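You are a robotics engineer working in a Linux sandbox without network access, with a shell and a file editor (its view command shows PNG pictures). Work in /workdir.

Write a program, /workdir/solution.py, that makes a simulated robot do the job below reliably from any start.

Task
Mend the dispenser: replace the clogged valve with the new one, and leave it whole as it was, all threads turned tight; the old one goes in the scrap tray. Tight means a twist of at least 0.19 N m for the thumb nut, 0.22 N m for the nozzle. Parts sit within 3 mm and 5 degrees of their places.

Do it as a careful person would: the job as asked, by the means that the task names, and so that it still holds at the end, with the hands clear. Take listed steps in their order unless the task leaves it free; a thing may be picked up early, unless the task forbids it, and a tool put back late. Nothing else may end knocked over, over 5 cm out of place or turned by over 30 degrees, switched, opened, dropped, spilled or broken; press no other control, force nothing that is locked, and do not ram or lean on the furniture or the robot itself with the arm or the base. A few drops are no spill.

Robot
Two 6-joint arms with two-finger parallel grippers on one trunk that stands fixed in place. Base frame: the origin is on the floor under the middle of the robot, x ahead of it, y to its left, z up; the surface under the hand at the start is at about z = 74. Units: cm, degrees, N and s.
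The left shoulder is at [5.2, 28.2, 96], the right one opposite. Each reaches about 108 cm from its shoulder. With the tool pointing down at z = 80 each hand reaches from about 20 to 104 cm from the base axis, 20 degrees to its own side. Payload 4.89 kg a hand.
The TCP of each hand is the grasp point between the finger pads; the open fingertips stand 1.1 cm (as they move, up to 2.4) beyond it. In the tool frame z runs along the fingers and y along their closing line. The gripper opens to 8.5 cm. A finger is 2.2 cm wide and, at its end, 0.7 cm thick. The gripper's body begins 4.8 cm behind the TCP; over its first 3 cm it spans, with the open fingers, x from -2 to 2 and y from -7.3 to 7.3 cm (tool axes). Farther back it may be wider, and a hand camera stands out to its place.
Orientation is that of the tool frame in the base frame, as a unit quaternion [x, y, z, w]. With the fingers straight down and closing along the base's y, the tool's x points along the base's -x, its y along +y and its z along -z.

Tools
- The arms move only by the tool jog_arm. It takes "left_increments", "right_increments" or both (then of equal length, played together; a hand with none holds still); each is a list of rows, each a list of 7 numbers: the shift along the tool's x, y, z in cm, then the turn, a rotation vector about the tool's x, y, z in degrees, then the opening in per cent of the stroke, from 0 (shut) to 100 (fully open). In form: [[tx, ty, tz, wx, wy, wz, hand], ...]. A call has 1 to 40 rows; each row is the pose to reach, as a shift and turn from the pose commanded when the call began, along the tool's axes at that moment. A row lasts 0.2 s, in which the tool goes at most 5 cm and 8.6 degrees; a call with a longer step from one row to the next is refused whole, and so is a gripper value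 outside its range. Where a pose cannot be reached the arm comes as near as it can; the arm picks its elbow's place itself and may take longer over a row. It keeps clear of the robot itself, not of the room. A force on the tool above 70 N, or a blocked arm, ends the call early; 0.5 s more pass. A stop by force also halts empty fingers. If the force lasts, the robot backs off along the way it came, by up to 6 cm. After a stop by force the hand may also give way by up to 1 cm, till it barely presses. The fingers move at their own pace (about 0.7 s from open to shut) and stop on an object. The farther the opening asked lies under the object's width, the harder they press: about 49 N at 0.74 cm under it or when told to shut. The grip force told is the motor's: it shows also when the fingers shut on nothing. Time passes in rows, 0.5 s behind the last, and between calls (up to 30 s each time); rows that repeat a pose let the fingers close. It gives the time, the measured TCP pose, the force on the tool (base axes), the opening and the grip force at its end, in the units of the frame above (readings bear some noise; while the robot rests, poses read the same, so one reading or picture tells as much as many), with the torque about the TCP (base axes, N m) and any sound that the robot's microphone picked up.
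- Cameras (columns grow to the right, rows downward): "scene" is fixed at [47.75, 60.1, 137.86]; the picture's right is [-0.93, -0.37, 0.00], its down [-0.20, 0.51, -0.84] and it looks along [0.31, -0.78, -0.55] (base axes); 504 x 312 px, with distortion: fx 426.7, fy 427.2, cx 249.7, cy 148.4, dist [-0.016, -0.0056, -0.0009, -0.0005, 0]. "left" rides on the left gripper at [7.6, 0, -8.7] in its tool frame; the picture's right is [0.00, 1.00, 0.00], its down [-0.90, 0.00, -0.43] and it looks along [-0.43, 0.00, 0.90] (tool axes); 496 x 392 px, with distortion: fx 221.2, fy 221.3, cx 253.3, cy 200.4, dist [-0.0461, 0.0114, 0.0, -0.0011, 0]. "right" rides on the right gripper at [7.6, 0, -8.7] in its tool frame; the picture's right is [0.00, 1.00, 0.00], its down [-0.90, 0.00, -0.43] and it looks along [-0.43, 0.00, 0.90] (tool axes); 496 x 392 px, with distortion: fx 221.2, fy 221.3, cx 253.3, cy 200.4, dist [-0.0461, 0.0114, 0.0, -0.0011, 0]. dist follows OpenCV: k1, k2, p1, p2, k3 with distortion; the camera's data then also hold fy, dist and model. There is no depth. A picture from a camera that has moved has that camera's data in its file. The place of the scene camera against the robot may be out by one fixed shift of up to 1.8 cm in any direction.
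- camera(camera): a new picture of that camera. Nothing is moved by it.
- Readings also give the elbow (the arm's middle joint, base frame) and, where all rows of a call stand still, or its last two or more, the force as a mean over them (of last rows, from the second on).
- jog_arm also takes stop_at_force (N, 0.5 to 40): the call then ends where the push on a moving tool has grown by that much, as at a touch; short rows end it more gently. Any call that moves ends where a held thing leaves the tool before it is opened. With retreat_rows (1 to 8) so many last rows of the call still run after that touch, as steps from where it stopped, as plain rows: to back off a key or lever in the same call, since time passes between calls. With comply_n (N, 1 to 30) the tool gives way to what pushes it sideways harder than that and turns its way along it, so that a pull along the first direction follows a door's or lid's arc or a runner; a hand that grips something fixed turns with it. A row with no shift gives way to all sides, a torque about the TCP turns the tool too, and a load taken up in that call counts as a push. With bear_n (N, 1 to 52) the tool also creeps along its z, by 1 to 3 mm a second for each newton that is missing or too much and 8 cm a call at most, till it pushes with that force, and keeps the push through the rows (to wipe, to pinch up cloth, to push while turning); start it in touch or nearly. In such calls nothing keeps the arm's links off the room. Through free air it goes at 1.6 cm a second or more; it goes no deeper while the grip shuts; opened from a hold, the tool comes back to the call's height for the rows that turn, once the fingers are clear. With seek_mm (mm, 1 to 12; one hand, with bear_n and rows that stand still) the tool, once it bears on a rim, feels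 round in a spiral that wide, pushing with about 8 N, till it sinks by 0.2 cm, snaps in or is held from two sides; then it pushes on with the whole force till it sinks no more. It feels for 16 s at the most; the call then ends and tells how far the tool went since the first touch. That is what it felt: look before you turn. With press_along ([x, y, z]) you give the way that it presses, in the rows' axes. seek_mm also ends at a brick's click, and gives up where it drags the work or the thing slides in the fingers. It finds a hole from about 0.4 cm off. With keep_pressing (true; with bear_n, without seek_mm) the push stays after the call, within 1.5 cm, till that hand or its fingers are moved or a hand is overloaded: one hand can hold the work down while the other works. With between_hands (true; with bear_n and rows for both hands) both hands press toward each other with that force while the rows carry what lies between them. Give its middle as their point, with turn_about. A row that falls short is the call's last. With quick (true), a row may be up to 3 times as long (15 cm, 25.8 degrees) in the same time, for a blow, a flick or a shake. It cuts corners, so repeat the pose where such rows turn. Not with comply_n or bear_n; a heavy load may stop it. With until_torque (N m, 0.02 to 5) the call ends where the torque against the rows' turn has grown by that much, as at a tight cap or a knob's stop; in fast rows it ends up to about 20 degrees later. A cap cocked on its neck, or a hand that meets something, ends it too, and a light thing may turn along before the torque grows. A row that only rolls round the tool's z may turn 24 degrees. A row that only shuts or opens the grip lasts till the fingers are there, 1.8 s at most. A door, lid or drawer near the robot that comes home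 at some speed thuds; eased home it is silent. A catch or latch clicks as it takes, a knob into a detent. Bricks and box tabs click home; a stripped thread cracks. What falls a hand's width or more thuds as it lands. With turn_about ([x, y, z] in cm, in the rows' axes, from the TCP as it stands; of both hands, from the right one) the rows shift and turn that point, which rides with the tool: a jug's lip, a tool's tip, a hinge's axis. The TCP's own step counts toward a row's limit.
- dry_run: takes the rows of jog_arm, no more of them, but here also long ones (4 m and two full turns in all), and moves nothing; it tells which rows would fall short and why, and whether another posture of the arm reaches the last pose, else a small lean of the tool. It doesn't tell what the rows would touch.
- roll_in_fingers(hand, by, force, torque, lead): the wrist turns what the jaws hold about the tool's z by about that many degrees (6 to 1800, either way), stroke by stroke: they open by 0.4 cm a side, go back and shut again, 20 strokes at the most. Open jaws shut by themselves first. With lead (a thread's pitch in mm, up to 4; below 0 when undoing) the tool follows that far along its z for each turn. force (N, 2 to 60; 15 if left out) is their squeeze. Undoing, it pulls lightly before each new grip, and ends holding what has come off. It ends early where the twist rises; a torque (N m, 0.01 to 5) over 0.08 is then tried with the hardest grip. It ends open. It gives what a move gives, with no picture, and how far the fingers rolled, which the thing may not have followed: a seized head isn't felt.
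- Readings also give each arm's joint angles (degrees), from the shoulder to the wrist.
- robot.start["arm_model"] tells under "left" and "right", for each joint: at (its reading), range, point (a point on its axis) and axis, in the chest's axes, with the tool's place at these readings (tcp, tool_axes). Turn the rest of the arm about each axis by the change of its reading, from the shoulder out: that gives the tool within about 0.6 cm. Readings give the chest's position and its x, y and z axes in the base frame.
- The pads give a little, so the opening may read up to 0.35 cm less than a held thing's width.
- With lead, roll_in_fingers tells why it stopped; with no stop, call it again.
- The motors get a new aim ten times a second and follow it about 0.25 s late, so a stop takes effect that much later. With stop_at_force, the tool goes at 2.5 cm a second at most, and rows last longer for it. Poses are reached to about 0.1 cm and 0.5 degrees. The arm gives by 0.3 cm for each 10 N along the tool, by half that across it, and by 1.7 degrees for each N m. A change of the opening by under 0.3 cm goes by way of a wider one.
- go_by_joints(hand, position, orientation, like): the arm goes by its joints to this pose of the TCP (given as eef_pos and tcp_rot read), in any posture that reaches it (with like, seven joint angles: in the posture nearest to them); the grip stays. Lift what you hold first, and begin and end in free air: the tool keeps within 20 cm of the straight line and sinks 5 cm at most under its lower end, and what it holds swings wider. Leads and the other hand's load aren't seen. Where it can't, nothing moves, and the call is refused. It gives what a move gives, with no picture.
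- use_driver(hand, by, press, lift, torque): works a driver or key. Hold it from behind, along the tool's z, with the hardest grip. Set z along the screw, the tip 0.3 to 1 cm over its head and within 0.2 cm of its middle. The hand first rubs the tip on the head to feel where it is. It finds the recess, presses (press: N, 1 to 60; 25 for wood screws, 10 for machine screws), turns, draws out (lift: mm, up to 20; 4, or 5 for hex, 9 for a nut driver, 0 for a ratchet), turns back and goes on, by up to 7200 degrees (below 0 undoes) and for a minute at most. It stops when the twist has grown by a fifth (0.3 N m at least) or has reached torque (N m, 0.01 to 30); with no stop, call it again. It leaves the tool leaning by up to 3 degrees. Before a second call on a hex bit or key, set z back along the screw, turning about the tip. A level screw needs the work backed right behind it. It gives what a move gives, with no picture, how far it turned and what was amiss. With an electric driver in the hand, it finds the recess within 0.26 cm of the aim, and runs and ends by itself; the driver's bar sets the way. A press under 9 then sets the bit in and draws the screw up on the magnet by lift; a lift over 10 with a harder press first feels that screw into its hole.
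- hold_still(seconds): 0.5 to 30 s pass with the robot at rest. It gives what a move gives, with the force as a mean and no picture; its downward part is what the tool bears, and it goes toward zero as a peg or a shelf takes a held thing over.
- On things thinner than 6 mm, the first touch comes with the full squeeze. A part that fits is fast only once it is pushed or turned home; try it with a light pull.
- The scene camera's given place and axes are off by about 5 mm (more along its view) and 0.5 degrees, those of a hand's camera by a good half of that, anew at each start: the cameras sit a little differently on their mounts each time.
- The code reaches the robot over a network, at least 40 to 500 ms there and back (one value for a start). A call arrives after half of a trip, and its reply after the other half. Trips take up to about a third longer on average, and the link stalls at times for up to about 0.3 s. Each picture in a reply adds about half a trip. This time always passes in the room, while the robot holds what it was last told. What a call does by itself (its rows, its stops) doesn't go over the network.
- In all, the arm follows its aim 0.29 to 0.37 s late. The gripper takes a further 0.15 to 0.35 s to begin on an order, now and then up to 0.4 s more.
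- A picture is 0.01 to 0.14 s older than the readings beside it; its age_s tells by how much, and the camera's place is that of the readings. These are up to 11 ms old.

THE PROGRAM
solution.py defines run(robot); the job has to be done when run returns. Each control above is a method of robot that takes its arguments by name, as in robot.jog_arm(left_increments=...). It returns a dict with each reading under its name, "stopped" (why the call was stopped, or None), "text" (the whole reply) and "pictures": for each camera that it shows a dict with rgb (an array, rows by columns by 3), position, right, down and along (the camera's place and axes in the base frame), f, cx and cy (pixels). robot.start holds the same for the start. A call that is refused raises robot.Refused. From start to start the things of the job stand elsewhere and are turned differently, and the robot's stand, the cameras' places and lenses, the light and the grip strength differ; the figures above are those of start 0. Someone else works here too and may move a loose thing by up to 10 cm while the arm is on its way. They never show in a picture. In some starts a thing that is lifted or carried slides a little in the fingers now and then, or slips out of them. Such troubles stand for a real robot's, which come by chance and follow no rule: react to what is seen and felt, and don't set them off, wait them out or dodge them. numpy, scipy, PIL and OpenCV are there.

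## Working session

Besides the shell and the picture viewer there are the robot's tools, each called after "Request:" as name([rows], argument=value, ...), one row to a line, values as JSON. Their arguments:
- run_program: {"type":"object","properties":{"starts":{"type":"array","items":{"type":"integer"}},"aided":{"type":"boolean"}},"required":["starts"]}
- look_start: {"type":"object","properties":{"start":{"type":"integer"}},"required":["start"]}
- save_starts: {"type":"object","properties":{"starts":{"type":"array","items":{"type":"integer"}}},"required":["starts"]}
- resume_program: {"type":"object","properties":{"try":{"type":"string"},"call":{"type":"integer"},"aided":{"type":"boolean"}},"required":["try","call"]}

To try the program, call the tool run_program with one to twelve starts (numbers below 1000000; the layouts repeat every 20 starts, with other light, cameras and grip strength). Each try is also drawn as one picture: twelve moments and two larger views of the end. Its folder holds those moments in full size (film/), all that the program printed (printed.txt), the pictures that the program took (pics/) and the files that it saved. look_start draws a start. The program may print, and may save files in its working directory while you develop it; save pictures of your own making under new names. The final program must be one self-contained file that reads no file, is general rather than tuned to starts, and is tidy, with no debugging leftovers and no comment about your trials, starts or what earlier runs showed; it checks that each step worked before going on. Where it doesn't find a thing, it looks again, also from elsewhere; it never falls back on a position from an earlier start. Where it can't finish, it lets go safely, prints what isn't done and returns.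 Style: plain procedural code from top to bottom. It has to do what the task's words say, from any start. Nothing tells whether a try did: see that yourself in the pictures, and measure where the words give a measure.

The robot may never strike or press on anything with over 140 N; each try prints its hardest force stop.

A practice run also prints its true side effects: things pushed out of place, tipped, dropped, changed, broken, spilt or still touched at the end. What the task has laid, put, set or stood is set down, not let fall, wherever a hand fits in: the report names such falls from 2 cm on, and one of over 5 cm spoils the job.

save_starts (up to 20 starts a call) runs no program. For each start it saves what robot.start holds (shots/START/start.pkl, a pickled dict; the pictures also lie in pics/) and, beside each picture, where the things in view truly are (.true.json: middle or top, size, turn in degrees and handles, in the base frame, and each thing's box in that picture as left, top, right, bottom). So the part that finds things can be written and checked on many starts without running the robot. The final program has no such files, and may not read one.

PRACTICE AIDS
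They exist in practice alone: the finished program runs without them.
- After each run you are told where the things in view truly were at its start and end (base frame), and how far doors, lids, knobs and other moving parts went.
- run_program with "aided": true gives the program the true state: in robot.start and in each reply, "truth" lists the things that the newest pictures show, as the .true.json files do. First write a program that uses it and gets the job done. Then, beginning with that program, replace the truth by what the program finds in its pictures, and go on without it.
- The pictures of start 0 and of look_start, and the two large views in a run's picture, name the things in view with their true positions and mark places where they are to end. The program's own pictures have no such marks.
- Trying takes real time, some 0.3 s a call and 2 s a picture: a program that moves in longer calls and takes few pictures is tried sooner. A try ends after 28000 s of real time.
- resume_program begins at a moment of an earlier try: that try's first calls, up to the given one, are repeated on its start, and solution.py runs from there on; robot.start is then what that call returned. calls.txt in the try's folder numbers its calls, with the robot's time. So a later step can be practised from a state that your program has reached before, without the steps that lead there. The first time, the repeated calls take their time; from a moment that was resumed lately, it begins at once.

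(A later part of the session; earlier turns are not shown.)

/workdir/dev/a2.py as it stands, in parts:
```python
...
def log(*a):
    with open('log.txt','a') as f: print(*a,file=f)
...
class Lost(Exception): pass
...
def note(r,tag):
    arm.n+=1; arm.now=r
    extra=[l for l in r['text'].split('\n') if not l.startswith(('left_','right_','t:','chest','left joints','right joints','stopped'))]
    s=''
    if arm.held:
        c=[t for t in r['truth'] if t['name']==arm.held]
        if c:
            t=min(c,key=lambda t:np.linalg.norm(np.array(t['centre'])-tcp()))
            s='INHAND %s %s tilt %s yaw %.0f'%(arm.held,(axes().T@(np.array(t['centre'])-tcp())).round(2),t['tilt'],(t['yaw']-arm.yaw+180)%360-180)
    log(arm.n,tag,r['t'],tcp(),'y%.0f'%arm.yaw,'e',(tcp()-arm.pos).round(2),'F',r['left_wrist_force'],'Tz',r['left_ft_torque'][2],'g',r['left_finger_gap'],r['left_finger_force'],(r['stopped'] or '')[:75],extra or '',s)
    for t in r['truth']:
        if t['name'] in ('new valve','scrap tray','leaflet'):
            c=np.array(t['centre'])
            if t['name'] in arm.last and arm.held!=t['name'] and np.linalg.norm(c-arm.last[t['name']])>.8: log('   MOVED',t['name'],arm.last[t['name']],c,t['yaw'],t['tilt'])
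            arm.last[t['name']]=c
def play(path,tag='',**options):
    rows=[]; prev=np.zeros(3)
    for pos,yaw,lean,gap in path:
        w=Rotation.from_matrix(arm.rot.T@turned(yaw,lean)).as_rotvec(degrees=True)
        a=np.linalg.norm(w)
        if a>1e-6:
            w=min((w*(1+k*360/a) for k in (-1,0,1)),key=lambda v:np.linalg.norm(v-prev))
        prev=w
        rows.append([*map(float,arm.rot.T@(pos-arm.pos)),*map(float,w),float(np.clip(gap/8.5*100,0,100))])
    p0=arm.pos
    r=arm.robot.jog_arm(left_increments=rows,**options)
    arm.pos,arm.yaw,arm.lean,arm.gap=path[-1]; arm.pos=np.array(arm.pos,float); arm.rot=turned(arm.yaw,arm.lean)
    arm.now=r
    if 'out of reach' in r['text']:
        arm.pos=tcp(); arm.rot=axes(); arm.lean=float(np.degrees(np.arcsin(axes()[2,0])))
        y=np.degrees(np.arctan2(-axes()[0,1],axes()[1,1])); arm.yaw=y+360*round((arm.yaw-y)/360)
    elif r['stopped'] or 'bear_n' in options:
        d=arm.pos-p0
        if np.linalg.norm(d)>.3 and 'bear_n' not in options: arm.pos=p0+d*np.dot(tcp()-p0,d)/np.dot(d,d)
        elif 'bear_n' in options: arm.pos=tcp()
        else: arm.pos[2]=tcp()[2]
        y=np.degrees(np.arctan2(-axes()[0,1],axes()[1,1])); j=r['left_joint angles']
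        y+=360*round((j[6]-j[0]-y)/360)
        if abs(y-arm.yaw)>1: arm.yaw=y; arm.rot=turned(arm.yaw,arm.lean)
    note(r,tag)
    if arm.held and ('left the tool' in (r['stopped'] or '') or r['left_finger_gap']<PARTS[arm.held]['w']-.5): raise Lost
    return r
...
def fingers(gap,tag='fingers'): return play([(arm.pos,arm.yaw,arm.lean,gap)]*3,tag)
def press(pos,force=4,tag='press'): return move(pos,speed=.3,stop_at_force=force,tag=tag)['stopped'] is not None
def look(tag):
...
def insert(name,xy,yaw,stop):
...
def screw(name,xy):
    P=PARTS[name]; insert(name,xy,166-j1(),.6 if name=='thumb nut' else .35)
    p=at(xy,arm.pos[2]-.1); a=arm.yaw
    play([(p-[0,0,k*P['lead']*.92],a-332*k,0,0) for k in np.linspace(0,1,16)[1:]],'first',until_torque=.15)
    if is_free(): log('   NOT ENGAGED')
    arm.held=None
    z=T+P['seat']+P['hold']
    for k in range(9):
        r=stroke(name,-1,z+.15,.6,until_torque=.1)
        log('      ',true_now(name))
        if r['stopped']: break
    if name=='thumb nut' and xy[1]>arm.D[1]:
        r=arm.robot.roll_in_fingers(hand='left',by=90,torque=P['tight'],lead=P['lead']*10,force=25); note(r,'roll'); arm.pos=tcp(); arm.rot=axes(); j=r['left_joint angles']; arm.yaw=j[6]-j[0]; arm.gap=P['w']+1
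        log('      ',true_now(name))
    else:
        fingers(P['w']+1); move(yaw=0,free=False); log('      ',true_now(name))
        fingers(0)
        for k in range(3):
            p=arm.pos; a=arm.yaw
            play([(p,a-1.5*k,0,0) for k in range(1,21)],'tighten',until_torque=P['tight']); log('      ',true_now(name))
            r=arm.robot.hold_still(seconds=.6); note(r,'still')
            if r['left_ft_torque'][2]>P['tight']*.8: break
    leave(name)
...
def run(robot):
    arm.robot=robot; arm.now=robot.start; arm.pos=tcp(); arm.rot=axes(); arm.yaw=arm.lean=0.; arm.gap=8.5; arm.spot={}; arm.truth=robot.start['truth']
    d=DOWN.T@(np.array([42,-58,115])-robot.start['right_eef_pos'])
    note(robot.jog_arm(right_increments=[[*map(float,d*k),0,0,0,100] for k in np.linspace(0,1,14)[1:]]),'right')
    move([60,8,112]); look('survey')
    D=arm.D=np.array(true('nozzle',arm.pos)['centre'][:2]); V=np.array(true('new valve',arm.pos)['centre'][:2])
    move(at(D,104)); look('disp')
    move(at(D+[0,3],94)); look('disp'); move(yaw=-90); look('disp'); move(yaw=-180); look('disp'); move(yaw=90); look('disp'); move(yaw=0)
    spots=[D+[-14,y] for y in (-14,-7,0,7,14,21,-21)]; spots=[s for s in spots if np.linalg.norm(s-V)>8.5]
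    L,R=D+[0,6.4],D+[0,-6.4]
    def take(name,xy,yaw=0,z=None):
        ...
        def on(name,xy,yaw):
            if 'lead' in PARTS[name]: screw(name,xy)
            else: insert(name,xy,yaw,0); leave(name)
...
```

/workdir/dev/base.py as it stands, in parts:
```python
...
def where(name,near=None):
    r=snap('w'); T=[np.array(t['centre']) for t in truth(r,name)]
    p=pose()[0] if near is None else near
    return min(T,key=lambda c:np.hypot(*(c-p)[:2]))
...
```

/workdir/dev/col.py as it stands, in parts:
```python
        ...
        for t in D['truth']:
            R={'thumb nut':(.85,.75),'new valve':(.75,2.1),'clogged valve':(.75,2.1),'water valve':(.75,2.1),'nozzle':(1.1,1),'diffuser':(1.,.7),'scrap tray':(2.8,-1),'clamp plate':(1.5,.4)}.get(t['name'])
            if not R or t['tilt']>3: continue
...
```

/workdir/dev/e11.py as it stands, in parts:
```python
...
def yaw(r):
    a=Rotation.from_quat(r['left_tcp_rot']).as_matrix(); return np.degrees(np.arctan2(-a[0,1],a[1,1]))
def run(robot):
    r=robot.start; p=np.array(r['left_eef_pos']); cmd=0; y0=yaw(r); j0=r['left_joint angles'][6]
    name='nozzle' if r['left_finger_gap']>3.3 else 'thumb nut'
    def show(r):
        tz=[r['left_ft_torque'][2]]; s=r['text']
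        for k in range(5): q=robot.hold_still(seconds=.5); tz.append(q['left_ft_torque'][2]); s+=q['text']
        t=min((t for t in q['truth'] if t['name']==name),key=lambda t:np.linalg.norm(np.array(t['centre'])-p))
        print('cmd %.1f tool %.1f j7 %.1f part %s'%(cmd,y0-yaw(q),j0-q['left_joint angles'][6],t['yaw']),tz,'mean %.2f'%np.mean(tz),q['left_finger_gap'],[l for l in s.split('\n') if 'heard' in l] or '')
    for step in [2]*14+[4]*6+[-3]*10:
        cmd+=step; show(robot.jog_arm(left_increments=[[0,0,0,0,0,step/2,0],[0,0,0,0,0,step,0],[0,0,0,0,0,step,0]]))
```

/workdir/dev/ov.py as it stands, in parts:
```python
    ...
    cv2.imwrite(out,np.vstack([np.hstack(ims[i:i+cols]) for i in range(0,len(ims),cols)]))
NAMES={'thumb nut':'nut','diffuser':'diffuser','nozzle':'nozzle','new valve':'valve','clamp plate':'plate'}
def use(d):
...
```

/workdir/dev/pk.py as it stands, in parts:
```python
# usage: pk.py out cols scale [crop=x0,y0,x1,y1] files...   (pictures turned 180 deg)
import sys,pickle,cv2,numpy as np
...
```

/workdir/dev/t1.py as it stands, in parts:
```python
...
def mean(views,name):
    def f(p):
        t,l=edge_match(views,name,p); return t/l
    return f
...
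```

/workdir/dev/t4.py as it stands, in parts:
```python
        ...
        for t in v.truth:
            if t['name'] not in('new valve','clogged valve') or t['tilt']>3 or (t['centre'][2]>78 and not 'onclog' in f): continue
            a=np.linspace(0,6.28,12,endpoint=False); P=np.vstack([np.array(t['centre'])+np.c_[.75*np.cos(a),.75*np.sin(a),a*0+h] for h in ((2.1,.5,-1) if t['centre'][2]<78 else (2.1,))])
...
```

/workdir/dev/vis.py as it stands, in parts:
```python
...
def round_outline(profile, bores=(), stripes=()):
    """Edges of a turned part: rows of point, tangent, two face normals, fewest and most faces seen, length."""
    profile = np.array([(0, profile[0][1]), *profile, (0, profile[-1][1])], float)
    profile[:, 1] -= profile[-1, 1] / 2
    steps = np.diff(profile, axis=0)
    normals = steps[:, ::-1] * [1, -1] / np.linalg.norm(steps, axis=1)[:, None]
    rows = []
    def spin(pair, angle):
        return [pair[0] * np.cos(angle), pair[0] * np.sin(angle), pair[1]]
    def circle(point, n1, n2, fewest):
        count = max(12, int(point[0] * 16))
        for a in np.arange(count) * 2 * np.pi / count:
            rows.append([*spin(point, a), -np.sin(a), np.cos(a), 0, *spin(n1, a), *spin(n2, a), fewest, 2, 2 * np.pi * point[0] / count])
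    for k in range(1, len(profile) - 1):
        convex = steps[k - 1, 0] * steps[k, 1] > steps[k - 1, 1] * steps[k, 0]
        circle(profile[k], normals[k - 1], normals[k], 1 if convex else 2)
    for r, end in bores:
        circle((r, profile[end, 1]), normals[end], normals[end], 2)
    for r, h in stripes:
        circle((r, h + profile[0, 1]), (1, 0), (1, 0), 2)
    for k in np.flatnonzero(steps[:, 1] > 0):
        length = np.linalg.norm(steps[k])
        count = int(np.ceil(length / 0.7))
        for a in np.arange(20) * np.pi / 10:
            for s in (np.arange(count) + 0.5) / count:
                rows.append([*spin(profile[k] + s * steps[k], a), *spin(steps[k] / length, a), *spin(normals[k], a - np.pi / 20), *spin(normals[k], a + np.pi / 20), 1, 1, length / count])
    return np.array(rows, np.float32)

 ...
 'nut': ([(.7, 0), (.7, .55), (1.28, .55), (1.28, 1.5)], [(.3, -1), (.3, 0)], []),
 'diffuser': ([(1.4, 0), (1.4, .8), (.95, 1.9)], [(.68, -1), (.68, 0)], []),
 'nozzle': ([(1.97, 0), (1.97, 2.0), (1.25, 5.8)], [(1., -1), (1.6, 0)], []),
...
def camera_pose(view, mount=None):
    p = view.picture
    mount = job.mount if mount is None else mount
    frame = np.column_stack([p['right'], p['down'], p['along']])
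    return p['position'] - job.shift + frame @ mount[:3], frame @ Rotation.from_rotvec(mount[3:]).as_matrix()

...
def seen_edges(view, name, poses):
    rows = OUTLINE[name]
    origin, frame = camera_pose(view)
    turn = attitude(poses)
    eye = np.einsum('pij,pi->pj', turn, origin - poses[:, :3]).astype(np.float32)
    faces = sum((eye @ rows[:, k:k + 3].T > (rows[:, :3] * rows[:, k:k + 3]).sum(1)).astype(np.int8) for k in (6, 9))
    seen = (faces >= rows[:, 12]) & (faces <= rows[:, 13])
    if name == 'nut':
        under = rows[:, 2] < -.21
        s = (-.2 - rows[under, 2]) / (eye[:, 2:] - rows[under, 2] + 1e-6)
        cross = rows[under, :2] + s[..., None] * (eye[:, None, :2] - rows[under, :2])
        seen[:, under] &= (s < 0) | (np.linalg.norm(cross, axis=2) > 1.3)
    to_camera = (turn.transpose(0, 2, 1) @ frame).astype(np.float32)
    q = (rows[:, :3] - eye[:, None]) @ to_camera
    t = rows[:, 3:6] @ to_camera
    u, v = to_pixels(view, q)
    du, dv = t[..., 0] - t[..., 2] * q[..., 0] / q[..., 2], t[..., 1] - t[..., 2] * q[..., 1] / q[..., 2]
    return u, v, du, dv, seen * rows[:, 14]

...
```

View /tmp/m.png

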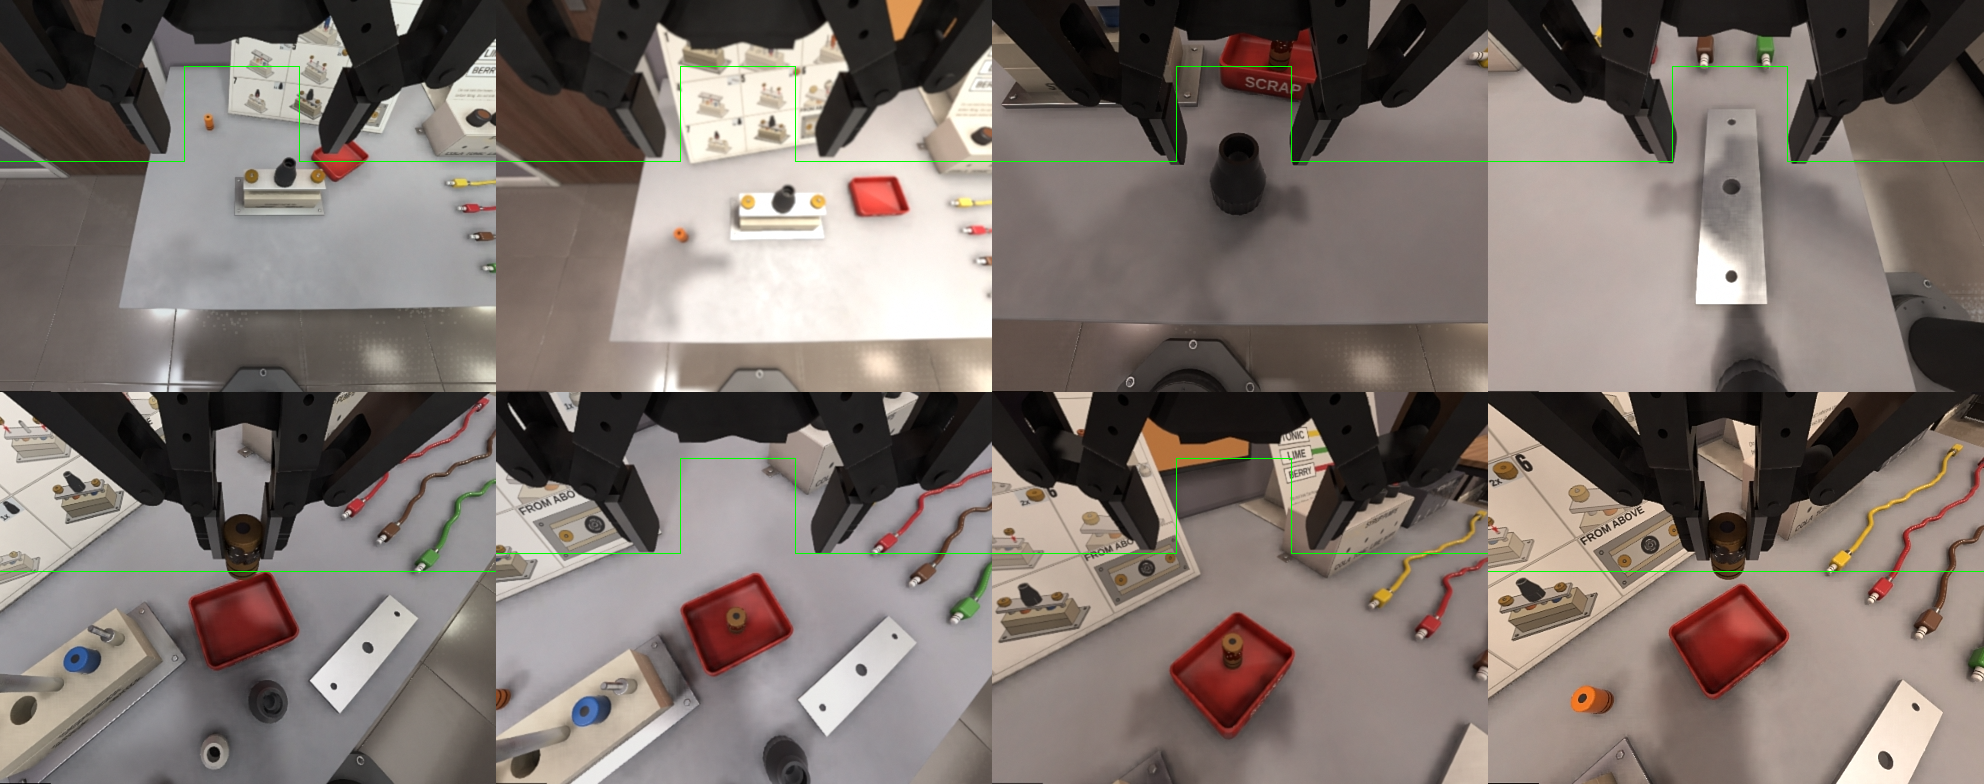

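```bash
cd /workdir; cat > dev/sol.py <<'E'
"""Replaces the dispenser's clogged valve, with the left hand and the camera that rides on it.

Units are cm, degrees, N and N m. An aim of the hand is (x, y, z, yaw, lean), where yaw 0 and lean 0
is straight down. A pose of a thing is (x, y, z of its middle, azimuth, tilt).
"""
from types import SimpleNamespace

import cv2
import numpy as np
from scipy.ndimage import binary_fill_holes
from scipy.optimize import least_squares
from scipy.spatial.transform import Rotation


class Mishap(Exception):
    """A step went wrong and can be tried again."""


class Unfinished(Exception):
    """The job cannot go on."""


job = SimpleNamespace()

DOWN = np.diag([-1.0, 1.0, -1.0])
OPEN = 8.5
UP = np.array([0, 0, 1.0, 0, 0])

# The dispenser: distances from its post, and heights above the table.
STUD_AT, SOCKET_AT = 6.4, 3.2
BLOCK_TOP, STUD_TOP, POST_TOP = 5.6, 10.3, 12.4

# Maps of the table are indexed [y, x].
CELL = 0.2
CORNER = np.array([20.0, -60.0])
GRID = CORNER + CELL * np.dstack(np.meshgrid(np.arange(550), np.arange(650)))


# ---------------------------------------------------------------- shapes of the things

def round_outline(profile, bores=(), rings=()):
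    """Edges of a turned part: rows of point, tangent, two face normals, fewest and most faces seen, length."""
    profile = np.array([(0, 0), *profile, (0, profile[-1][1])], float)
    profile[:, 1] -= profile[-1, 1] / 2
    steps = np.diff(profile, axis=0)
    normals = steps[:, ::-1] * [1, -1] / np.linalg.norm(steps, axis=1)[:, None]
    circles = [((radius, profile[end, 1]), normals[end], normals[end], 2) for radius, end in bores]
    circles += [((profile[1, 0], profile[0, 1] + height), (1, 0), (1, 0), 2) for height in rings]
    for k in range(1, len(steps)):
        convex = steps[k - 1, 0] * steps[k, 1] > steps[k - 1, 1] * steps[k, 0]
        circles.append((profile[k], normals[k - 1], normals[k], 1 if convex else 2))
    rows = []
    for point, first, second, fewest in circles:
        count = max(12, int(point[0] * 16))
        for a in np.arange(count) * 2 * np.pi / count:
            rows.append([*spun(point, a), -np.sin(a), np.cos(a), 0, *spun(first, a), *spun(second, a),
                         fewest, 2, 2 * np.pi * point[0] / count])
    for k in np.flatnonzero(steps[:, 1] > 0):
        length = np.linalg.norm(steps[k])
        count = int(np.ceil(length / 0.8))
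        for a in np.arange(20) * np.pi / 10:
            for share in (np.arange(count) + 0.5) / count:
                rows.append([*spun(profile[k] + share * steps[k], a), *spun(steps[k] / length, a),
                             *spun(normals[k], a - np.pi / 20), *spun(normals[k], a + np.pi / 20),
                             1, 1, length / count])
    return np.array(rows, np.float32)


def spun(pair, angle):
    return pair[0] * np.cos(angle), pair[0] * np.sin(angle), pair[1]


def box_outline(size, holes=()):
    """Edges of a flat box and of the holes along its top, in the rows of round_outline."""
    half, unit, rows = np.array(size) / 2, np.eye(3), []
    for along, across in ((0, 1), (1, 0)):
        count = int(size[along] / 0.7)
        for side, up in ((-1, -1), (-1, 1), (1, -1), (1, 1)):
            for share in (np.arange(count) + 0.5) / count * 2 - 1:
                point = half * (share * unit[along] + side * unit[across] + up * unit[2])
                rows.append([*point, *unit[along], *(side * unit[across]), 0, 0, up, 1, 2, 0.3])
    for x, radius in holes:
        for a in np.arange(16) * np.pi / 8:
            rows.append([x + radius * np.cos(a), radius * np.sin(a), half[2], -np.sin(a), np.cos(a), 0,
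                         0, 0, 1, 0, 0, 1, 2, 2, radius * np.pi / 4])
    return np.array(rows, np.float32)


# width and height: its size. band: the stretch of its height that the fingers can hold, grip: the best height there.
# rests: the tilts at which it can lie. seat and pin: where its foot belongs, and the top of what it goes onto.
# pitch, thread: of its thread and the length engaged, twist: the torque it is tightened with.
# colours: the ranges of its hue, chroma and glow (see prepare).
ANY = (-999, 999)
NOZZLE = dict(name='nozzle', width=3.95, height=5.8, band=(0, 2.05), grip=1.25, rests=(0, 101, 180),
              seat=8.4, pin=POST_TOP, pitch=0.15, thread=0.35, twist=0.42, colours=(ANY, (0, 0.35), (-9, -0.3)),
              outline=round_outline([(2, 0), (2, 2.05), (1.2, 5.8)], [(1, -1), (1.6, 0)]))
DIFFUSER = dict(name='diffuser', width=2.8, height=1.9, band=(0, 0.82), grip=0.8, rests=(0, 90, 112, 180),
                seat=8.4, pin=POST_TOP, colours=(ANY, (0, 0.3), ANY),
                outline=round_outline([(1.39, 0), (1.39, 0.82), (0.96, 1.9)], [(0.64, -1), (0.64, 0)]))
NUT = dict(name='thumb nut', width=2.55, height=1.5, band=(0.52, 1.5), grip=1.15, rests=(0, 42, 90, 180),
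           seat=8.4, pin=STUD_TOP, pitch=0.1, thread=0.6, twist=0.34, colours=((60, 120), (0.3, 9), ANY),
           outline=round_outline([(0.7, 0), (0.7, 0.52), (1.27, 0.52), (1.27, 1.5)], [(0.34, -1), (0.34, 0)]))
PLATE = dict(name='clamp plate', width=4.4, height=0.8, band=(0, 0.8), grip=0.8, rests=(0,), round=False,
             seat=7.6, pin=POST_TOP, colours=(ANY, (0, 0.3), ANY),
             outline=box_outline((16, 4.4, 0.8), [(-STUD_AT, 0.35), (0, 0.68), (STUD_AT, 0.35)]))
NEW_VALVE = dict(name='new valve', width=2.2, height=4.2, band=(0, 4.2), grip=3.3, rests=(0, 90, 180),
                 seat=3.4, pin=BLOCK_TOP, colours=((28, 64), (0.4, 9), (0.2, 9)),
                 outline=round_outline([(1.07, 0), (1.07, 4.2)], [(0.37, -1)]))
OLD_VALVE = dict(NEW_VALVE, name='clogged valve', colours=((24, 66), (0.3, 9), (-9, 0.6)))
TRAY = dict(name='scrap tray', height=2.8, rests=(0,), round=False, colours=((-15, 24), (0.45, 9), ANY),
            outline=box_outline((11, 9, 2.8)))


def new_thing(kind):
    thing = SimpleNamespace(**{'round': True, 'pitch': 0, 'thread': 0, **kind})
    thing.pose = thing.home = None
    thing.fitted = thing.lost = False
    return thing


def attitude(poses):
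    return Rotation.from_euler('ZY', np.asarray(poses)[..., 3:5], degrees=True).as_matrix()


def surface(thing, pose):
    return pose[:3] + thing.outline[:, :3] @ attitude(pose).T


def rest_height(thing, tilt):
    return -surface(thing, np.array([0, 0, 0, 0, tilt]))[:, 2].min()


def direction(angle):
    return np.array([np.cos(np.radians(angle)), np.sin(np.radians(angle))])


def angle_of(vector):
    return np.degrees(np.arctan2(vector[..., 1], vector[..., 0]))


def wrapped(angle):
    return (angle + 180) % 360 - 180


def apart(first, second):
    return np.linalg.norm(first[..., :2] - second[..., :2], axis=-1)


def on_axis(distance):
    """The point of the dispenser's long axis at that distance from the post."""
    return job.centre + distance * direction(job.heading)


def home_pose(part, above=0.0):
    return np.array([*part.home, job.table + part.seat + above + part.height / 2, job.heading, 0])


def is_upright(part):
    return abs(part.pose[4]) < 8


def is_on_pin(part):
    return (part.home is not None and apart(part.pose, part.home) < 0.5 and is_upright(part)
            and part.pose[2] - part.height / 2 < job.table + part.pin - 0.3)


# ---------------------------------------------------------------- seeing

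def prepare(picture):
    """Colours (against the table's) and edge directions of a picture, without what the fingers hide."""
    light = np.log(picture['rgb'].astype(np.float32) + 15)
    if job.cast is None:
        job.cast = np.median(light[20:230, 120:380].reshape(-1, 3), axis=0)
    red, green, blue = np.moveaxis(light - job.cast, 2, 0)
    smooth = cv2.GaussianBlur(np.dstack([(red + green + blue) / 3, red - green, green - blue]), (0, 0), 0.6)
    chroma = np.hypot(smooth[..., 1], smooth[..., 2])
    gx, gy = cv2.Scharr(smooth, -1, 1, 0) / 32, cv2.Scharr(smooth, -1, 0, 1) / 32
    strength = np.sqrt((gx * gx + gy * gy).sum(2)) + 1e-6
    scale = strength * (cv2.GaussianBlur(strength, (0, 0), 2.5) + 0.015)
    rows, columns = np.indices(red.shape)
    x, y = (columns - picture['cx']) / picture['f'], (rows - picture['cy']) / picture['f']
    usable = y < 0 if job.held else (y < 0.13) | (abs(x) < 0.26) & (y < 0.56)
    edges = np.dstack([(gx * gx - gy * gy).sum(2) / scale, (2 * gx * gy).sum(2) / scale, np.ones_like(scale)])
    edges *= usable[..., None]
    return SimpleNamespace(picture=picture, colours=(angle_of(smooth[..., 1:]), chroma, red + chroma),
                           redness=smooth[..., 1], strength=strength, usable=usable, edges=edges,
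                           soft_edges=cv2.GaussianBlur(edges, (0, 0), 1.3))


def camera_pose(view, mount=None):
    picture = view.picture
    mount = job.mount if mount is None else mount
    frame = np.column_stack([picture['right'], picture['down'], picture['along']])
    return picture['position'] - job.shift + frame @ mount[:3], frame @ Rotation.from_rotvec(mount[3:]).as_matrix()


def to_pixels(view, points):
    picture = view.picture
    k1, k2, p1, p2, k3 = map(float, picture.get('dist', np.zeros(5)))
    depth = np.maximum(points[..., 2], 0.1)
    x, y = np.clip(points[..., 0] / depth, -2, 2), np.clip(points[..., 1] / depth, -2, 2)
    rr = x * x + y * y
    bend = 1 + rr * (k1 + rr * (k2 + rr * k3))
    return (picture['f'] * (x * bend + 2 * p1 * x * y + p2 * (rr + 2 * x * x)) + picture['cx'],
            picture.get('fy', picture['f']) * (y * bend + p1 * (rr + 2 * y * y) + 2 * p2 * x * y) + picture['cy'])


def project(view, points, mount=None):
    origin, frame = camera_pose(view, mount)
    return to_pixels(view, (points - origin) @ frame)


def sample(image, pixels):
    columns, rows = (np.atleast_2d(values).astype(np.float32) for values in pixels)
    return cv2.remap(image.astype(np.float32, copy=False), columns, rows, cv2.INTER_LINEAR)


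def map_pixels(view, z):
    """Where each cell of the map, at height z, lies in the picture."""
    return project(view, np.dstack([GRID, np.broadcast_to(z, GRID.shape[:2])]))


def coloured(view, thing):
    tests = [(low <= values) & (values < high) for values, (low, high) in zip(view.colours, thing.colours)]
    return (np.all(tests, axis=0) & view.usable).astype(np.float32)


def colour_match(views, thing, poses):
    """The share of the thing's body that shows its colour, in the view that shows most."""
    points = poses[:, None, :3] + 0.7 * thing.outline[::3, :3] @ attitude(poses).transpose(0, 2, 1)
    return np.max([sample(coloured(view, thing), project(view, points)).mean(1) for view in views], axis=0)


def seen_edges(view, thing, poses):
    """Pixels, directions in the picture and lengths of the edges that each pose would show."""
    rows = thing.outline
    origin, frame = camera_pose(view)
    turn = attitude(poses)
    eye = np.einsum('pij,pi->pj', turn, origin - poses[:, :3]).astype(np.float32)
    faces = sum((eye @ rows[:, k:k + 3].T > (rows[:, :3] * rows[:, k:k + 3]).sum(1)).astype(np.int8) for k in (6, 9))
    seen = (faces >= rows[:, 12]) & (faces <= rows[:, 13])
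    if thing.name == 'thumb nut':
        underside = thing.band[0] - thing.height / 2 + 0.02
        hub = (rows[:, 2] < underside) & (np.hypot(rows[:, 0], rows[:, 1]) < 1)
        share = (underside - rows[hub, 2]) / (eye[:, 2:] - rows[hub, 2] + 1e-6)
        crossing = rows[hub, :2] + share[..., None] * (eye[:, None, :2] - rows[hub, :2])
        seen[:, hub] &= (share < 0) | (np.linalg.norm(crossing, axis=2) > thing.width / 2)
    to_camera = (turn.transpose(0, 2, 1) @ frame).astype(np.float32)
    points, tangents = (rows[:, :3] - eye[:, None]) @ to_camera, rows[:, 3:6] @ to_camera
    du, dv = (tangents[..., k] - tangents[..., 2] * points[..., k] / points[..., 2] for k in (0, 1))
    return to_pixels(view, points), du, dv, seen * rows[:, 14]


def edge_match(views, thing, poses, soft=False):
    """How well the edges of each pose are borne out by the pictures: about 1 and more for a true pose."""
    total = length = visible = 0
    for view in views:
        pixels, du, dv, weight = seen_edges(view, thing, poses)
        size = np.sqrt(du * du + dv * dv) + 1e-6
        found = sample(view.soft_edges if soft else view.edges, pixels)
        total = total + (weight * (found[..., 0] * (dv * dv - du * du) - found[..., 1] * 2 * du * dv) / size).sum(1)
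        length = length + (weight * size).sum(1)
        visible = visible + (weight * size * found[..., 2]).sum(1)
    return total / np.maximum(visible, 0.8 * length)


def refine(views, thing, seeds, spread):
    """The pose near the seeds whose edges match best, and its match."""
    chance = np.random.default_rng(0)
    best = np.atleast_2d(seeds)
    for step in range(7):
        poses = best[chance.integers(len(best), size=160 if step else 480)]
        poses = np.vstack([best, poses + chance.normal(size=poses.shape) * spread * 0.55 ** step])
        values = edge_match(views, thing, poses, soft=step < 2)
        best = poses[np.argsort(-values)[:8 - step]]
    return best[0], float(values.max())


def play_of(thing, tilt, slide, rise=0.0):
    """The spread with which a pose of that tilt is refined."""
    turn = 3 if not thing.round else 12 if 8 < tilt < 172 else 0
    return np.array([slide, slide, rise, turn, 0])


def scattered_poses(view, thing, region, support, tilts):
    """Random poses at rest on the support, wherever the picture has edges and the thing's colour."""
    chance = np.random.default_rng(0)
    busy = cv2.dilate(cv2.GaussianBlur(view.strength, (0, 0), 1), np.ones((9, 9))) > 0.025
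    likely = cv2.GaussianBlur(coloured(view, thing), (0, 0), 3) * (busy if thing.height != TRAY['height'] else 1)
    cells = region & (sample(likely, map_pixels(view, support + thing.height / 2)) > 0.3)
    places, poses = np.column_stack([GRID[cells], support[cells]]), []
    for tilt in tilts:
        count = min(len(places) * 2, 8000) if thing.round and tilt % 180 == 0 else min(len(places) * 24, 24000)
        points = places[chance.integers(max(len(places), 1), size=count)] + [0, 0, rest_height(thing, tilt)]
        poses.append(np.column_stack([points, chance.uniform(-180, 180, count), np.full(count, tilt)]))
    return np.vstack(poses)


def likely_poses(view, thing, poses):
    """The best few of the poses, refined, as (match, pose)."""
    values = np.concatenate([edge_match([view], thing, poses[k:k + 3000], soft=True)
                             for k in range(0, len(poses), 3000)] + [[]])
    found = []
    while len(found) < 8 and values.max(initial=0) > 0.15:
        top = poses[values.argmax()]
        near = apart(poses, top) < 1.2
        alike = np.flatnonzero(near & (poses[:, 4] == top[4]))
        seeds = poses[alike[np.argsort(-values[alike])[:6]]]
        pose, value = refine([view], thing, seeds, play_of(thing, top[4], 0.25))
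        found.append((value * min(1, 0.4 + colour_match([view], thing, pose[None])[0]), pose))
        values[near] = 0
    return sorted(found, key=lambda entry: -entry[0])


def plain_cells(view):
    """The cells of the table's plane that the picture shows, and those of them that are bare."""
    pixels = map_pixels(view, job.table)
    seen = sample(view.usable, pixels) > 0.99
    return seen, seen & (sample(cv2.GaussianBlur(view.strength, (0, 0), 1), pixels) < 0.018)


def look():
    view = prepare(job.robot.camera(camera='left')['pictures']['left'])
    view.tcp, view.axes = tcp(), tool_axes()
    seen, plain = plain_cells(view)
    job.bare[seen] = plain[seen]
    return view


# ---------------------------------------------------------------- room for the hand

def cells_of(points):
    return np.clip(np.rint((points[..., :2] - CORNER) / CELL).astype(np.int32), 0, np.array(GRID.shape[1::-1]) - 1)


def rectangle(centre, size, angle):
    return cv2.boxPoints((tuple(map(float, centre[:2])), size, float(angle)))


def disc(radius):
    return cv2.getStructuringElement(cv2.MORPH_ELLIPSE, (2 * round(radius / CELL) + 1,) * 2)


def distance_inside(mask):
    return cv2.distanceTransform(mask.astype(np.uint8), cv2.DIST_L2, 5) * CELL


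def heights(margin=0.0, but=None):
    """A map of the height of everything known, grown sideways by the margin."""
    field = job.backdrop.copy()
    solids = [(0.4, rectangle(job.centre, (20, 9.5), job.heading)),
              (BLOCK_TOP, rectangle(job.centre, (15.8, 6.3), job.heading)),
              (POST_TOP, rectangle(job.centre, (1.2, 1.2), job.heading))]
    solids += [(STUD_TOP, rectangle(on_axis(at), (0.7, 0.7), job.heading)) for at in (-STUD_AT, STUD_AT)]
    solids += [(PLATE['seat'], rectangle(place, (2, 2), job.heading)) for place in job.kept_valves]
    if job.tray.pose is not None and but is not job.tray:
        for size, top in (((11, 9), TRAY['height']), ((10.2, 8.2), 0.4)):
            cv2.fillConvexPoly(field, cells_of(rectangle(job.tray.pose, size, job.tray.pose[3])), top)
    for part in job.parts:
        if part.pose is not None and part is not but and part is not job.held:
            points = surface(part, part.pose)
            solids.append((points[:, 2].max() - job.table, points))
    for top, points in solids:
        layer = cv2.fillConvexPoly(np.zeros_like(field), cv2.convexHull(cells_of(points)), float(top))
        field = np.maximum(field, layer)
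    return job.table + (cv2.dilate(field, disc(margin)) if margin else field)


def tip_length(gap):
    """How far the fingertips stand beyond the TCP."""
    return float(np.interp(gap, [2.6, 4.4, 6, OPEN], [2.39, 2.19, 1.86, 1.07]))


def hand_points(gap, shut=None):
    """Points of the hand and what it holds, in the tool's axes; the fingers may shut down to the second gap."""
    tip, half = tip_length(gap if shut is None else shut), gap / 2
    slices = [(tip, 1.1, half, half + 0.7), (tip - 1.7, 1.1, half, half + 1.3), (tip - 3.7, 1.4, half, half + 2.4),
              (-3.2, 1.9, half * 0.6, half + 3), (-4.8, 2, 0, max(6.3, half + 3.1)), (-7.8, 3.8, 0, 6.3),
              (-14, 4.5, 0, 4.5), (-19, 5, 0, 5), (-24, 6, 0, 6)]
    points = [(x, side * y, z) for z, deep, inner, outer in slices for side in (-1, 1)
              for x in np.linspace(-deep, deep, int(deep * 2) + 2)
              for y in np.linspace(inner, outer, int(outer - inner) + 2)]
    points += [(x, y, -6.7) for x in (5, 6.5, 8, 9.5) for y in (-2.5, -1, 1, 2.5)]
    return np.vstack([points, job.held.body]) if job.held else np.array(points)


def tool_frame(aims):
    return attitude(aims) @ DOWN


def lowest(field, aims, points):
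    """For each aim, the z of the TCP at which one of the points would touch."""
    offsets = points @ tool_frame(aims).transpose(0, 2, 1)
    cells = cells_of(aims[:, None, :3] + offsets)
    return (field[cells[..., 1], cells[..., 0]] - offsets[..., 2]).max(1)


def overreach(aims):
    """By how much the wrist would be farther from the arm's base than the arm is long."""
    wrist = aims[..., :3] - 24.2 * tool_frame(aims)[..., 2]
    return apart(wrist, job.base) - 10.5 - np.sqrt(79.5 ** 2 - (wrist[..., 2] - job.shoulder[2]) ** 2)


def bearing(point):
    """The yaw at which the wrist's roll is in the middle of its range."""
    return angle_of(point[:2] - job.shoulder[:2])


def aims_at(point, offset, yaws, leans):
    """All aims within reach, of these yaws and leans, that bring the offset (tool axes) to the point."""
    yaws = wrapped(np.asarray(yaws, float) - bearing(point))
    aims = np.array([(*point[:3], bearing(point) + yaw, lean) for yaw in yaws for lean in leans])
    aims[:, :3] -= tool_frame(aims) @ offset
    return aims[(abs(aims[:, 3] - bearing(point)) < 167) & (overreach(aims + 7 * UP) < 0)]


def roomiest(aims, costs, points, spare, but=None):
    """The cheapest aim that has room, raised by at most its spare height, and its cost; tight room costs extra."""
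    best = np.inf, None
    for margin, extra in ((1.0, 0), (0.5, 12), (0.1, 35)) if len(aims) else ():
        rise = np.maximum(0, lowest(heights(margin, but), aims, points) + 0.1 - aims[:, 2])
        totals = np.where(rise <= spare, costs + extra + 20 * rise, np.inf)
        k = totals.argmin()
        if totals[k] < best[0]:
            best = totals[k], aims[k] + rise[k] * UP
    return best


def free_spot(near, room, length=0.0, kept=None):
    """The bare place nearest to a point that has that much room around it, or around a line along the dispenser."""
    free = job.bare & (job.inland > 0) & (heights() < job.table + 0.1)
    if kept is not None:
        free &= cv2.fillConvexPoly(np.zeros(free.shape, np.uint8), cells_of(kept), 1) == 0
    space = distance_inside(free)
    line = [cells_of(GRID + share * length * direction(job.heading)) for share in np.linspace(-0.5, 0.5, 5)]
    space = np.min([space[cells[..., 1], cells[..., 0]] for cells in line], axis=0)
    costs = (apart(GRID, near) + 12 * np.maximum(0, room - space) + 1.5 * np.maximum(0, 11 - job.inland)
             + 10 * np.maximum(0, apart(GRID, job.base) - 83) + 2 * np.maximum(0, GRID[..., 0] - job.centre[0]))
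    costs[space < 2.5] = np.inf
    if np.isinf(costs.min()):
        raise Unfinished('there is no bare place on the table')
    return GRID[np.unravel_index(costs.argmin(), costs.shape)]


# ---------------------------------------------------------------- moving

def tcp():
    return np.array(job.now['left_eef_pos'], float)


def tool_axes():
    return Rotation.from_quat(job.now['left_tcp_rot']).as_matrix()


def measured_aim():
    axes, joints = tool_axes(), job.now['left_joint angles']
    rolled = joints[6] - joints[0]
    yaw = rolled + wrapped(angle_of(axes[:, 1]) - 90 - rolled)
    return np.array([*tcp(), yaw, np.degrees(np.arctan2(axes[2, 0], -axes[2, 2]))])


def play(aims, gaps=None, **options):
    """Moves the hand through the aims, one a row, keeps track of what it was last told, and tells if it was stopped."""
    aims = np.array(aims)
    gaps = np.broadcast_to(job.gap if gaps is None else gaps, len(aims))
    for first in range(0, len(aims), 40):
        start, rows, turn = job.aim, [], np.zeros(3)
        for aim, gap in zip(aims[first:first + 40], gaps[first:]):
            short = Rotation.from_matrix(job.frame.T @ tool_frame(aim)).as_rotvec(degrees=True)
            ways = [short * (1 + laps * 360 / (np.linalg.norm(short) + 1e-9)) for laps in (0, -1, 1)]
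            turn = min(ways, key=lambda way: np.linalg.norm(way - turn))
            rows.append([*map(float, job.frame.T @ (aim[:3] - start[:3])), *map(float, turn), float(gap / OPEN * 100)])
        job.now = job.robot.jog_arm(left_increments=rows, **options)
        job.aim, job.frame, job.gap = aim.copy(), tool_frame(aim), gap
        stopped = job.now['stopped']
        if stopped or 'bear_n' in options or 'out of reach' in job.now['text']:
            catch_up(start, 'stop_at_force' in options or 'until_torque' in options)
        if job.held and ('left the tool' in (stopped or '') or job.now['left_finger_gap'] < job.held.span - 0.5):
            job.held.pose[:2] = tcp()[:2]
            job.held = None
            raise Mishap('it slipped out of the fingers')
        if stopped:
            return True
    return False


def catch_up(start, on_course):
    """After a call that ended early, the hand's aim is where it stands."""
    measured, course = measured_aim(), job.aim[:3] - start[:3]
    if not on_course:
        job.aim, job.frame = measured, tool_axes()
        return
    if np.linalg.norm(course) > 0.3:
        measured[:3] = start[:3] + course * (tcp() - start[:3]) @ course / (course @ course)
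    else:
        measured[:2] = job.aim[:2]
    job.aim[:3] = measured[:3]
    if abs(measured[3] - job.aim[3]) > 1:
        job.aim[3] = measured[3]
    job.frame = tool_frame(job.aim)


def glide(corners, gap=None):
    """Moves smoothly through free air along the corners, slower where the way bends."""
    way = np.vstack([job.aim, *corners])
    steps = np.diff(way, axis=0)
    lengths = np.linalg.norm(steps[:, :3], axis=1)
    units = steps[:, :3] / np.maximum(lengths, 0.2)[:, None]
    bends = np.r_[0, 2 * np.linalg.norm(np.diff(units, axis=0), axis=1)]
    efforts = np.maximum(lengths / 3, np.hypot(steps[:, 3], steps[:, 4]) / 7.5)
    clock = np.r_[0, np.cumsum(np.column_stack([bends, efforts]).ravel() + 1e-6)]
    pace = np.r_[0.35, 0.7, np.ones(int(max(0, np.ceil(clock[-1] - 2.2)))), 0.7, 0.35, 0.1]
    ticks = np.cumsum(pace) / pace.sum() * clock[-1]
    aims = np.column_stack([np.interp(ticks, clock, values) for values in np.repeat(way, 2, axis=0)[:-1].T])
    gaps = None if gap is None else np.where(ticks >= clock[2] * (len(corners) > 1), gap, job.gap)
    if play(aims, gaps):
        raise Mishap('the hand met something on its way')
    if np.linalg.norm(job.now['left_wrist_force']) < 3:
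        job.aim[:3] += 0.3 * (tcp() - job.aim[:3])
        drift = Rotation.from_matrix(tool_axes() @ job.frame.T).as_rotvec()
        job.frame = Rotation.from_rotvec(drift * (1 if np.linalg.norm(drift) > 0.012 else 0.4)).as_matrix() @ job.frame


def travel(goal, gap=None):
    """Goes low over whatever is in the way, to the goal or as near above it as there is safe room."""
    way = np.linspace(job.aim, goal, 41)
    inward = (job.base[:2] - way[:, :2]) / apart(way, job.base)[:, None]
    way[1:, :2] += (np.maximum(0, overreach(way))[:, None] * inward)[1:]
    if job.held:
        z = lowest(heights(1.0), way, hand_points(job.held.span)) + 0.9
    else:
        field = np.maximum(heights(1.5), job.table + NOZZLE['height'])
        z = np.maximum(*(lowest(field, way, hand_points(opening)) for opening in (job.gap, gap or job.gap))) + 1.2
    z[0], z[-1] = max(z[0], job.aim[2]), max(z[-1], goal[2])
    k = 0
    while k < len(z) - 1:
        step = ((z[k + 1:] - z[k]) / np.arange(1, len(z) - k)).argmax() + 1
        z[k:k + step + 1] = np.linspace(z[k], z[k + step], step + 1)
        k += step
    way[:, 2] = z
    glide(way, gap)


def feel(z, force, step=0.3):
    """Moves slowly up or down to z, and tells if it met that force on the way."""
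    count = int(np.ceil(abs(z - job.aim[2]) / step + 0.01))
    return play(np.linspace(job.aim, job.aim + (z - job.aim[2]) * UP, count + 1)[1:], stop_at_force=force)


def set_fingers(gap):
    play([job.aim] * 3, gap)


def let_go():
    span, job.held = job.held.span, None
    set_fingers(span + 1.2)


def peer(point, yaw, distance):
    """A picture of the point from that far along the fingers, with about that yaw."""
    aims = aims_at(point, [0, 0, distance], yaw + np.arange(0, 360, 15), np.arange(-40, 41, 10))
    if not len(aims):
        raise Mishap('it is out of reach')
    rise = np.maximum(0, lowest(heights(1.5), aims, hand_points(OPEN)) + 1.2 - aims[:, 2])
    travel(aims[(abs(wrapped(aims[:, 3] - yaw)) / 10 + abs(aims[:, 4]) / 3 + 2 * rise).argmin()], None if job.held else OPEN)
    return look()


# ---------------------------------------------------------------- finding things

def find_dispenser(view):
    """The post's place and the long axis, from the nozzle with a thumb nut on either side, as (match, place, angle)."""
    nozzle, nut = new_thing(NOZZLE), new_thing(NUT)
    support = np.full(GRID.shape[:2], job.table + nozzle.seat)
    poses = scattered_poses(view, nozzle, apart(GRID, job.base) < 95, support, [0])
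    angles, best = np.arange(0, 180, 2), (0, None, None)
    for value, pose in likely_poses(view, nozzle, poses)[:4]:
        ring = np.tile([*pose[:2], job.table + nut.seat + nut.height / 2, 0, 0], (2, len(angles), 1))
        ring[..., :2] += np.multiply.outer([-STUD_AT, STUD_AT], direction(angles).T)
        k = np.min([edge_match([view], nut, side, soft=True) for side in ring], axis=0).argmax()
        (first, first_value), (second, second_value) = (refine([view], nut, side[k], play_of(nut, 0, 0.3)) for side in ring)
        if min(value, first_value, second_value) > best[0] and abs(apart(first, second) - 2 * STUD_AT) < 0.6:
            best = min(value, first_value, second_value), (first[:2] + second[:2]) / 2, angle_of(second - first)
    return best


def map_table(views):
    """Finds the table's top as the bare surface around the dispenser; what closes it off behind is taken to be tall."""
    top = np.zeros(GRID.shape[:2], bool)
    around = abs(apart(GRID, job.centre) - 11) < 3
    for view in views:
        labels = cv2.connectedComponents(plain_cells(view)[1].astype(np.uint8), connectivity=4)[1]
        counts = np.bincount(labels[around & (GRID[..., 0] < job.centre[0] + 6)], minlength=2)
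        if counts[1:].max() * CELL ** 2 > 20:
            top |= labels == counts[1:].argmax() + 1
    if not top.any():
        raise Unfinished('the table could not be made out')
    hull = cv2.fillConvexPoly(np.zeros(top.shape, np.uint8), cv2.convexHull(cells_of(GRID[top])), 1)
    behind = ~binary_fill_holes(top) & (GRID[..., 0] > job.centre[0] + 8) & (GRID[..., 1] < GRID[top][:, 1].max() - 3)
    tall = cv2.morphologyEx(behind.astype(np.uint8), cv2.MORPH_OPEN, np.ones((60, 60), np.uint8))
    job.backdrop = np.minimum(27, 1.6 * CELL * np.cumsum(tall, axis=1)).astype(np.float32)
    job.inland = distance_inside(hull)


def survey():
    """Looks over the table from above until the dispenser is found."""
    views, best = [], (0, None, None)
    for x, y in ((58, 8), (76, 8), (60, -12), (62, 28), (48, 8)):
        glide([np.array([x, y, job.table + 38, 0, 0])], OPEN)
        views.append(look())
        best = max(best, find_dispenser(views[-1]), key=lambda entry: entry[0])
        if len(views) > 1 and best[0] > 0.6:
            job.centre, job.heading = best[1:]
            return views
    raise Unfinished('the dispenser was not found')


def touch_table():
    """Measures the table's height with the fingertips."""
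    gap = 2.6
    z = job.table + tip_length(gap)
    travel(np.array([*free_spot(job.centre, 6), z, 0, 0]), gap)
    if not feel(z + 1.5, 4, 0.5) and feel(z - 2, 3):
        job.table = tcp()[2] - tip_length(gap)


def calibrate():
    """Fits the camera's mounting and the dispenser's place to pictures of the two thumb nuts from all sides."""
    nut = new_thing(NUT)
    top = job.table + nut.seat + nut.height
    views = [peer(np.array([*job.centre, top]), bearing(job.centre) + yaw, distance)
             for yaw, distance in ((20, 20), (110, 10), (20, 10), (-70, 10), (-160, 10))]
    terms = np.vstack([np.hstack([view.axes, np.eye(3)[:, :2]]) for view in views])
    offsets = np.concatenate([view.picture['position'] - view.tcp for view in views])
    job.shift[:2] = np.linalg.lstsq(terms, offsets, rcond=None)[0][3:]
    for _ in range(2):
        marks = []
        for view in views:
            for at in (-STUD_AT, STUD_AT):
                pose, value = refine([view], nut, [*on_axis(at), top - nut.height / 2, 0, 0], play_of(nut, 0, 0.4))
                if value > 0.8:
                    marks.append((view, at, np.array(project(view, np.array([*pose[:2], top])))))
        if len(marks) < 5:
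            raise Mishap('the thumb nuts were not seen well enough')
        start = np.r_[job.mount, job.centre, job.heading]
        fit = least_squares(mark_errors, start, args=(marks, top), loss='soft_l1', f_scale=0.3).x
        job.mount, job.centre, job.heading = fit[:6], fit[6:8], fit[8]


def mark_errors(guess, marks, top):
    errors = [project(view, np.array([*(guess[6:8] + at * direction(guess[8])), top]), guess[:6]) - pixel
              for view, at, pixel in marks]
    return np.concatenate([*errors, guess[:3] / 1.5, guess[3:6] / 0.03])


def proposals(view, thing, ruled_out):
    """Poses at which the picture may show the thing: at rest on the table or on something known, or on its pin."""
    region = (job.inland > 0) & (job.backdrop < 4) & (apart(GRID, job.centre) < 37)
    for part in job.parts:
        if part is not thing and part.pose is not None and part.outline is thing.outline:
            ruled_out = [*ruled_out, part.pose]
    poses = scattered_poses(view, thing, region, heights(but=thing), thing.rests)
    if thing.home is not None:
        poses = np.vstack([poses, [home_pose(thing, above) for above in np.arange(0, thing.pin - thing.seat, 0.2)]])
    for pose in ruled_out:
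        poses = poses[np.linalg.norm(poses[:, :3] - pose[:3], axis=1) > 1.8]
    return [pose for value, pose in likely_poses(view, thing, poses)[:3] if value > 0.5]


def identify(views, thing, guess):
    """The pose near the guess, in any way of lying, that fits the views best, and its match."""
    foot, fits = guess[2] - rest_height(thing, guess[4]), []
    for tilt in thing.rests:
        turns = np.arange(0, 360, 20) if thing.round and tilt % 180 else [0]
        seeds = [[*guess[:2], foot + rest_height(thing, tilt), guess[3] + turn, tilt] for turn in turns]
        pose = refine(views, thing, np.array(seeds), play_of(thing, tilt, 0.5, 0.25))[0]
        leeway = [0, 0, 0, 0, 3 if not thing.round or tilt % 180 else 0]
        fits.append(refine(views, thing, pose, play_of(thing, tilt, 0.12, 0.15) / [1, 1, 1, 2, 1] + leeway))
    pose, value = max(fits, key=lambda fit: fit[1])
    return pose, value * min(1, 0.5 + colour_match(views, thing, pose[None])[0])


def examine(thing, guess):
    """Looks closely from two sides whether the thing is there, and takes over its pose if so."""
    nearest = on_axis(np.clip((guess[:2] - job.centre) @ direction(job.heading), -STUD_AT, STUD_AT))
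    yaw = angle_of(nearest - guess[:2]) if 2 < apart(nearest, guess) < 11 else bearing(guess)
    views = [peer(guess[:3], yaw + turn, 9 if thing.round else 13) for turn in (-40, 40)]
    pose, value = identify(views, thing, guess)
    if value > 0.65:
        thing.pose, thing.lost = pose, False
    return value > 0.65


def search(thing, views=(), ruled_out=()):
    """Finds a thing: in the given views, then around where it last was, then all over the table."""
    last = job.centre if thing.pose is None else thing.pose[:2]
    around = [(job.centre + shift, yaw) for shift, yaw in (((-10, 0), 0), ((9, 0), 150), ((-5, 20), -30),
                                                          ((-5, -20), 0), ((14, 18), -30), ((12, -18), -30))]
    around.sort(key=lambda vantage: apart(vantage[0], last))
    views, ruled_out, thing.pose = list(views), list(ruled_out), None
    for place, yaw in [(last, bearing(last))] * (len(views) + 1) + around:
        view = views.pop(0) if views else peer(np.array([*place, job.table]), yaw, 23)
        for guess in proposals(view, thing, ruled_out):
            if examine(thing, guess):
                return
            ruled_out.append(guess)
    raise Unfinished(f'the {thing.name} was not found')


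def confirm(thing, view):
    """Tells whether the picture shows the thing about where it is taken to be, and corrects that place."""
    pose, value = refine([view], thing, thing.pose, play_of(thing, thing.pose[4], 0.3))
    seen = value > 0.6 and apart(pose, thing.pose) < 1 and colour_match([view], thing, pose[None])[0] > 0.15
    if seen:
        thing.pose = pose
    return seen


def is_seated(part):
    """Looks at a slant whether the part is on its pin and down on its seat."""
    seat = home_pose(part)
    for side in (90, -90):
        yaw = job.heading - side
        view = peer(seat[:3] - [*(5 * direction(yaw)), 0], yaw, 9)
        pose, value = refine([view], part, seat, np.array([0, 0, 0.5, 0, 0]))
        if value > 0.45 and abs(pose[2] - seat[2]) < 0.28:
            return True
    return False


def find_clogged_socket():
    """The clogged valve is the brown one of the two; the water valve is blue."""
    top = job.table + OLD_VALVE['seat'] + OLD_VALVE['height']
    ring = 0.7 * direction(np.arange(0, 360, 30)).T
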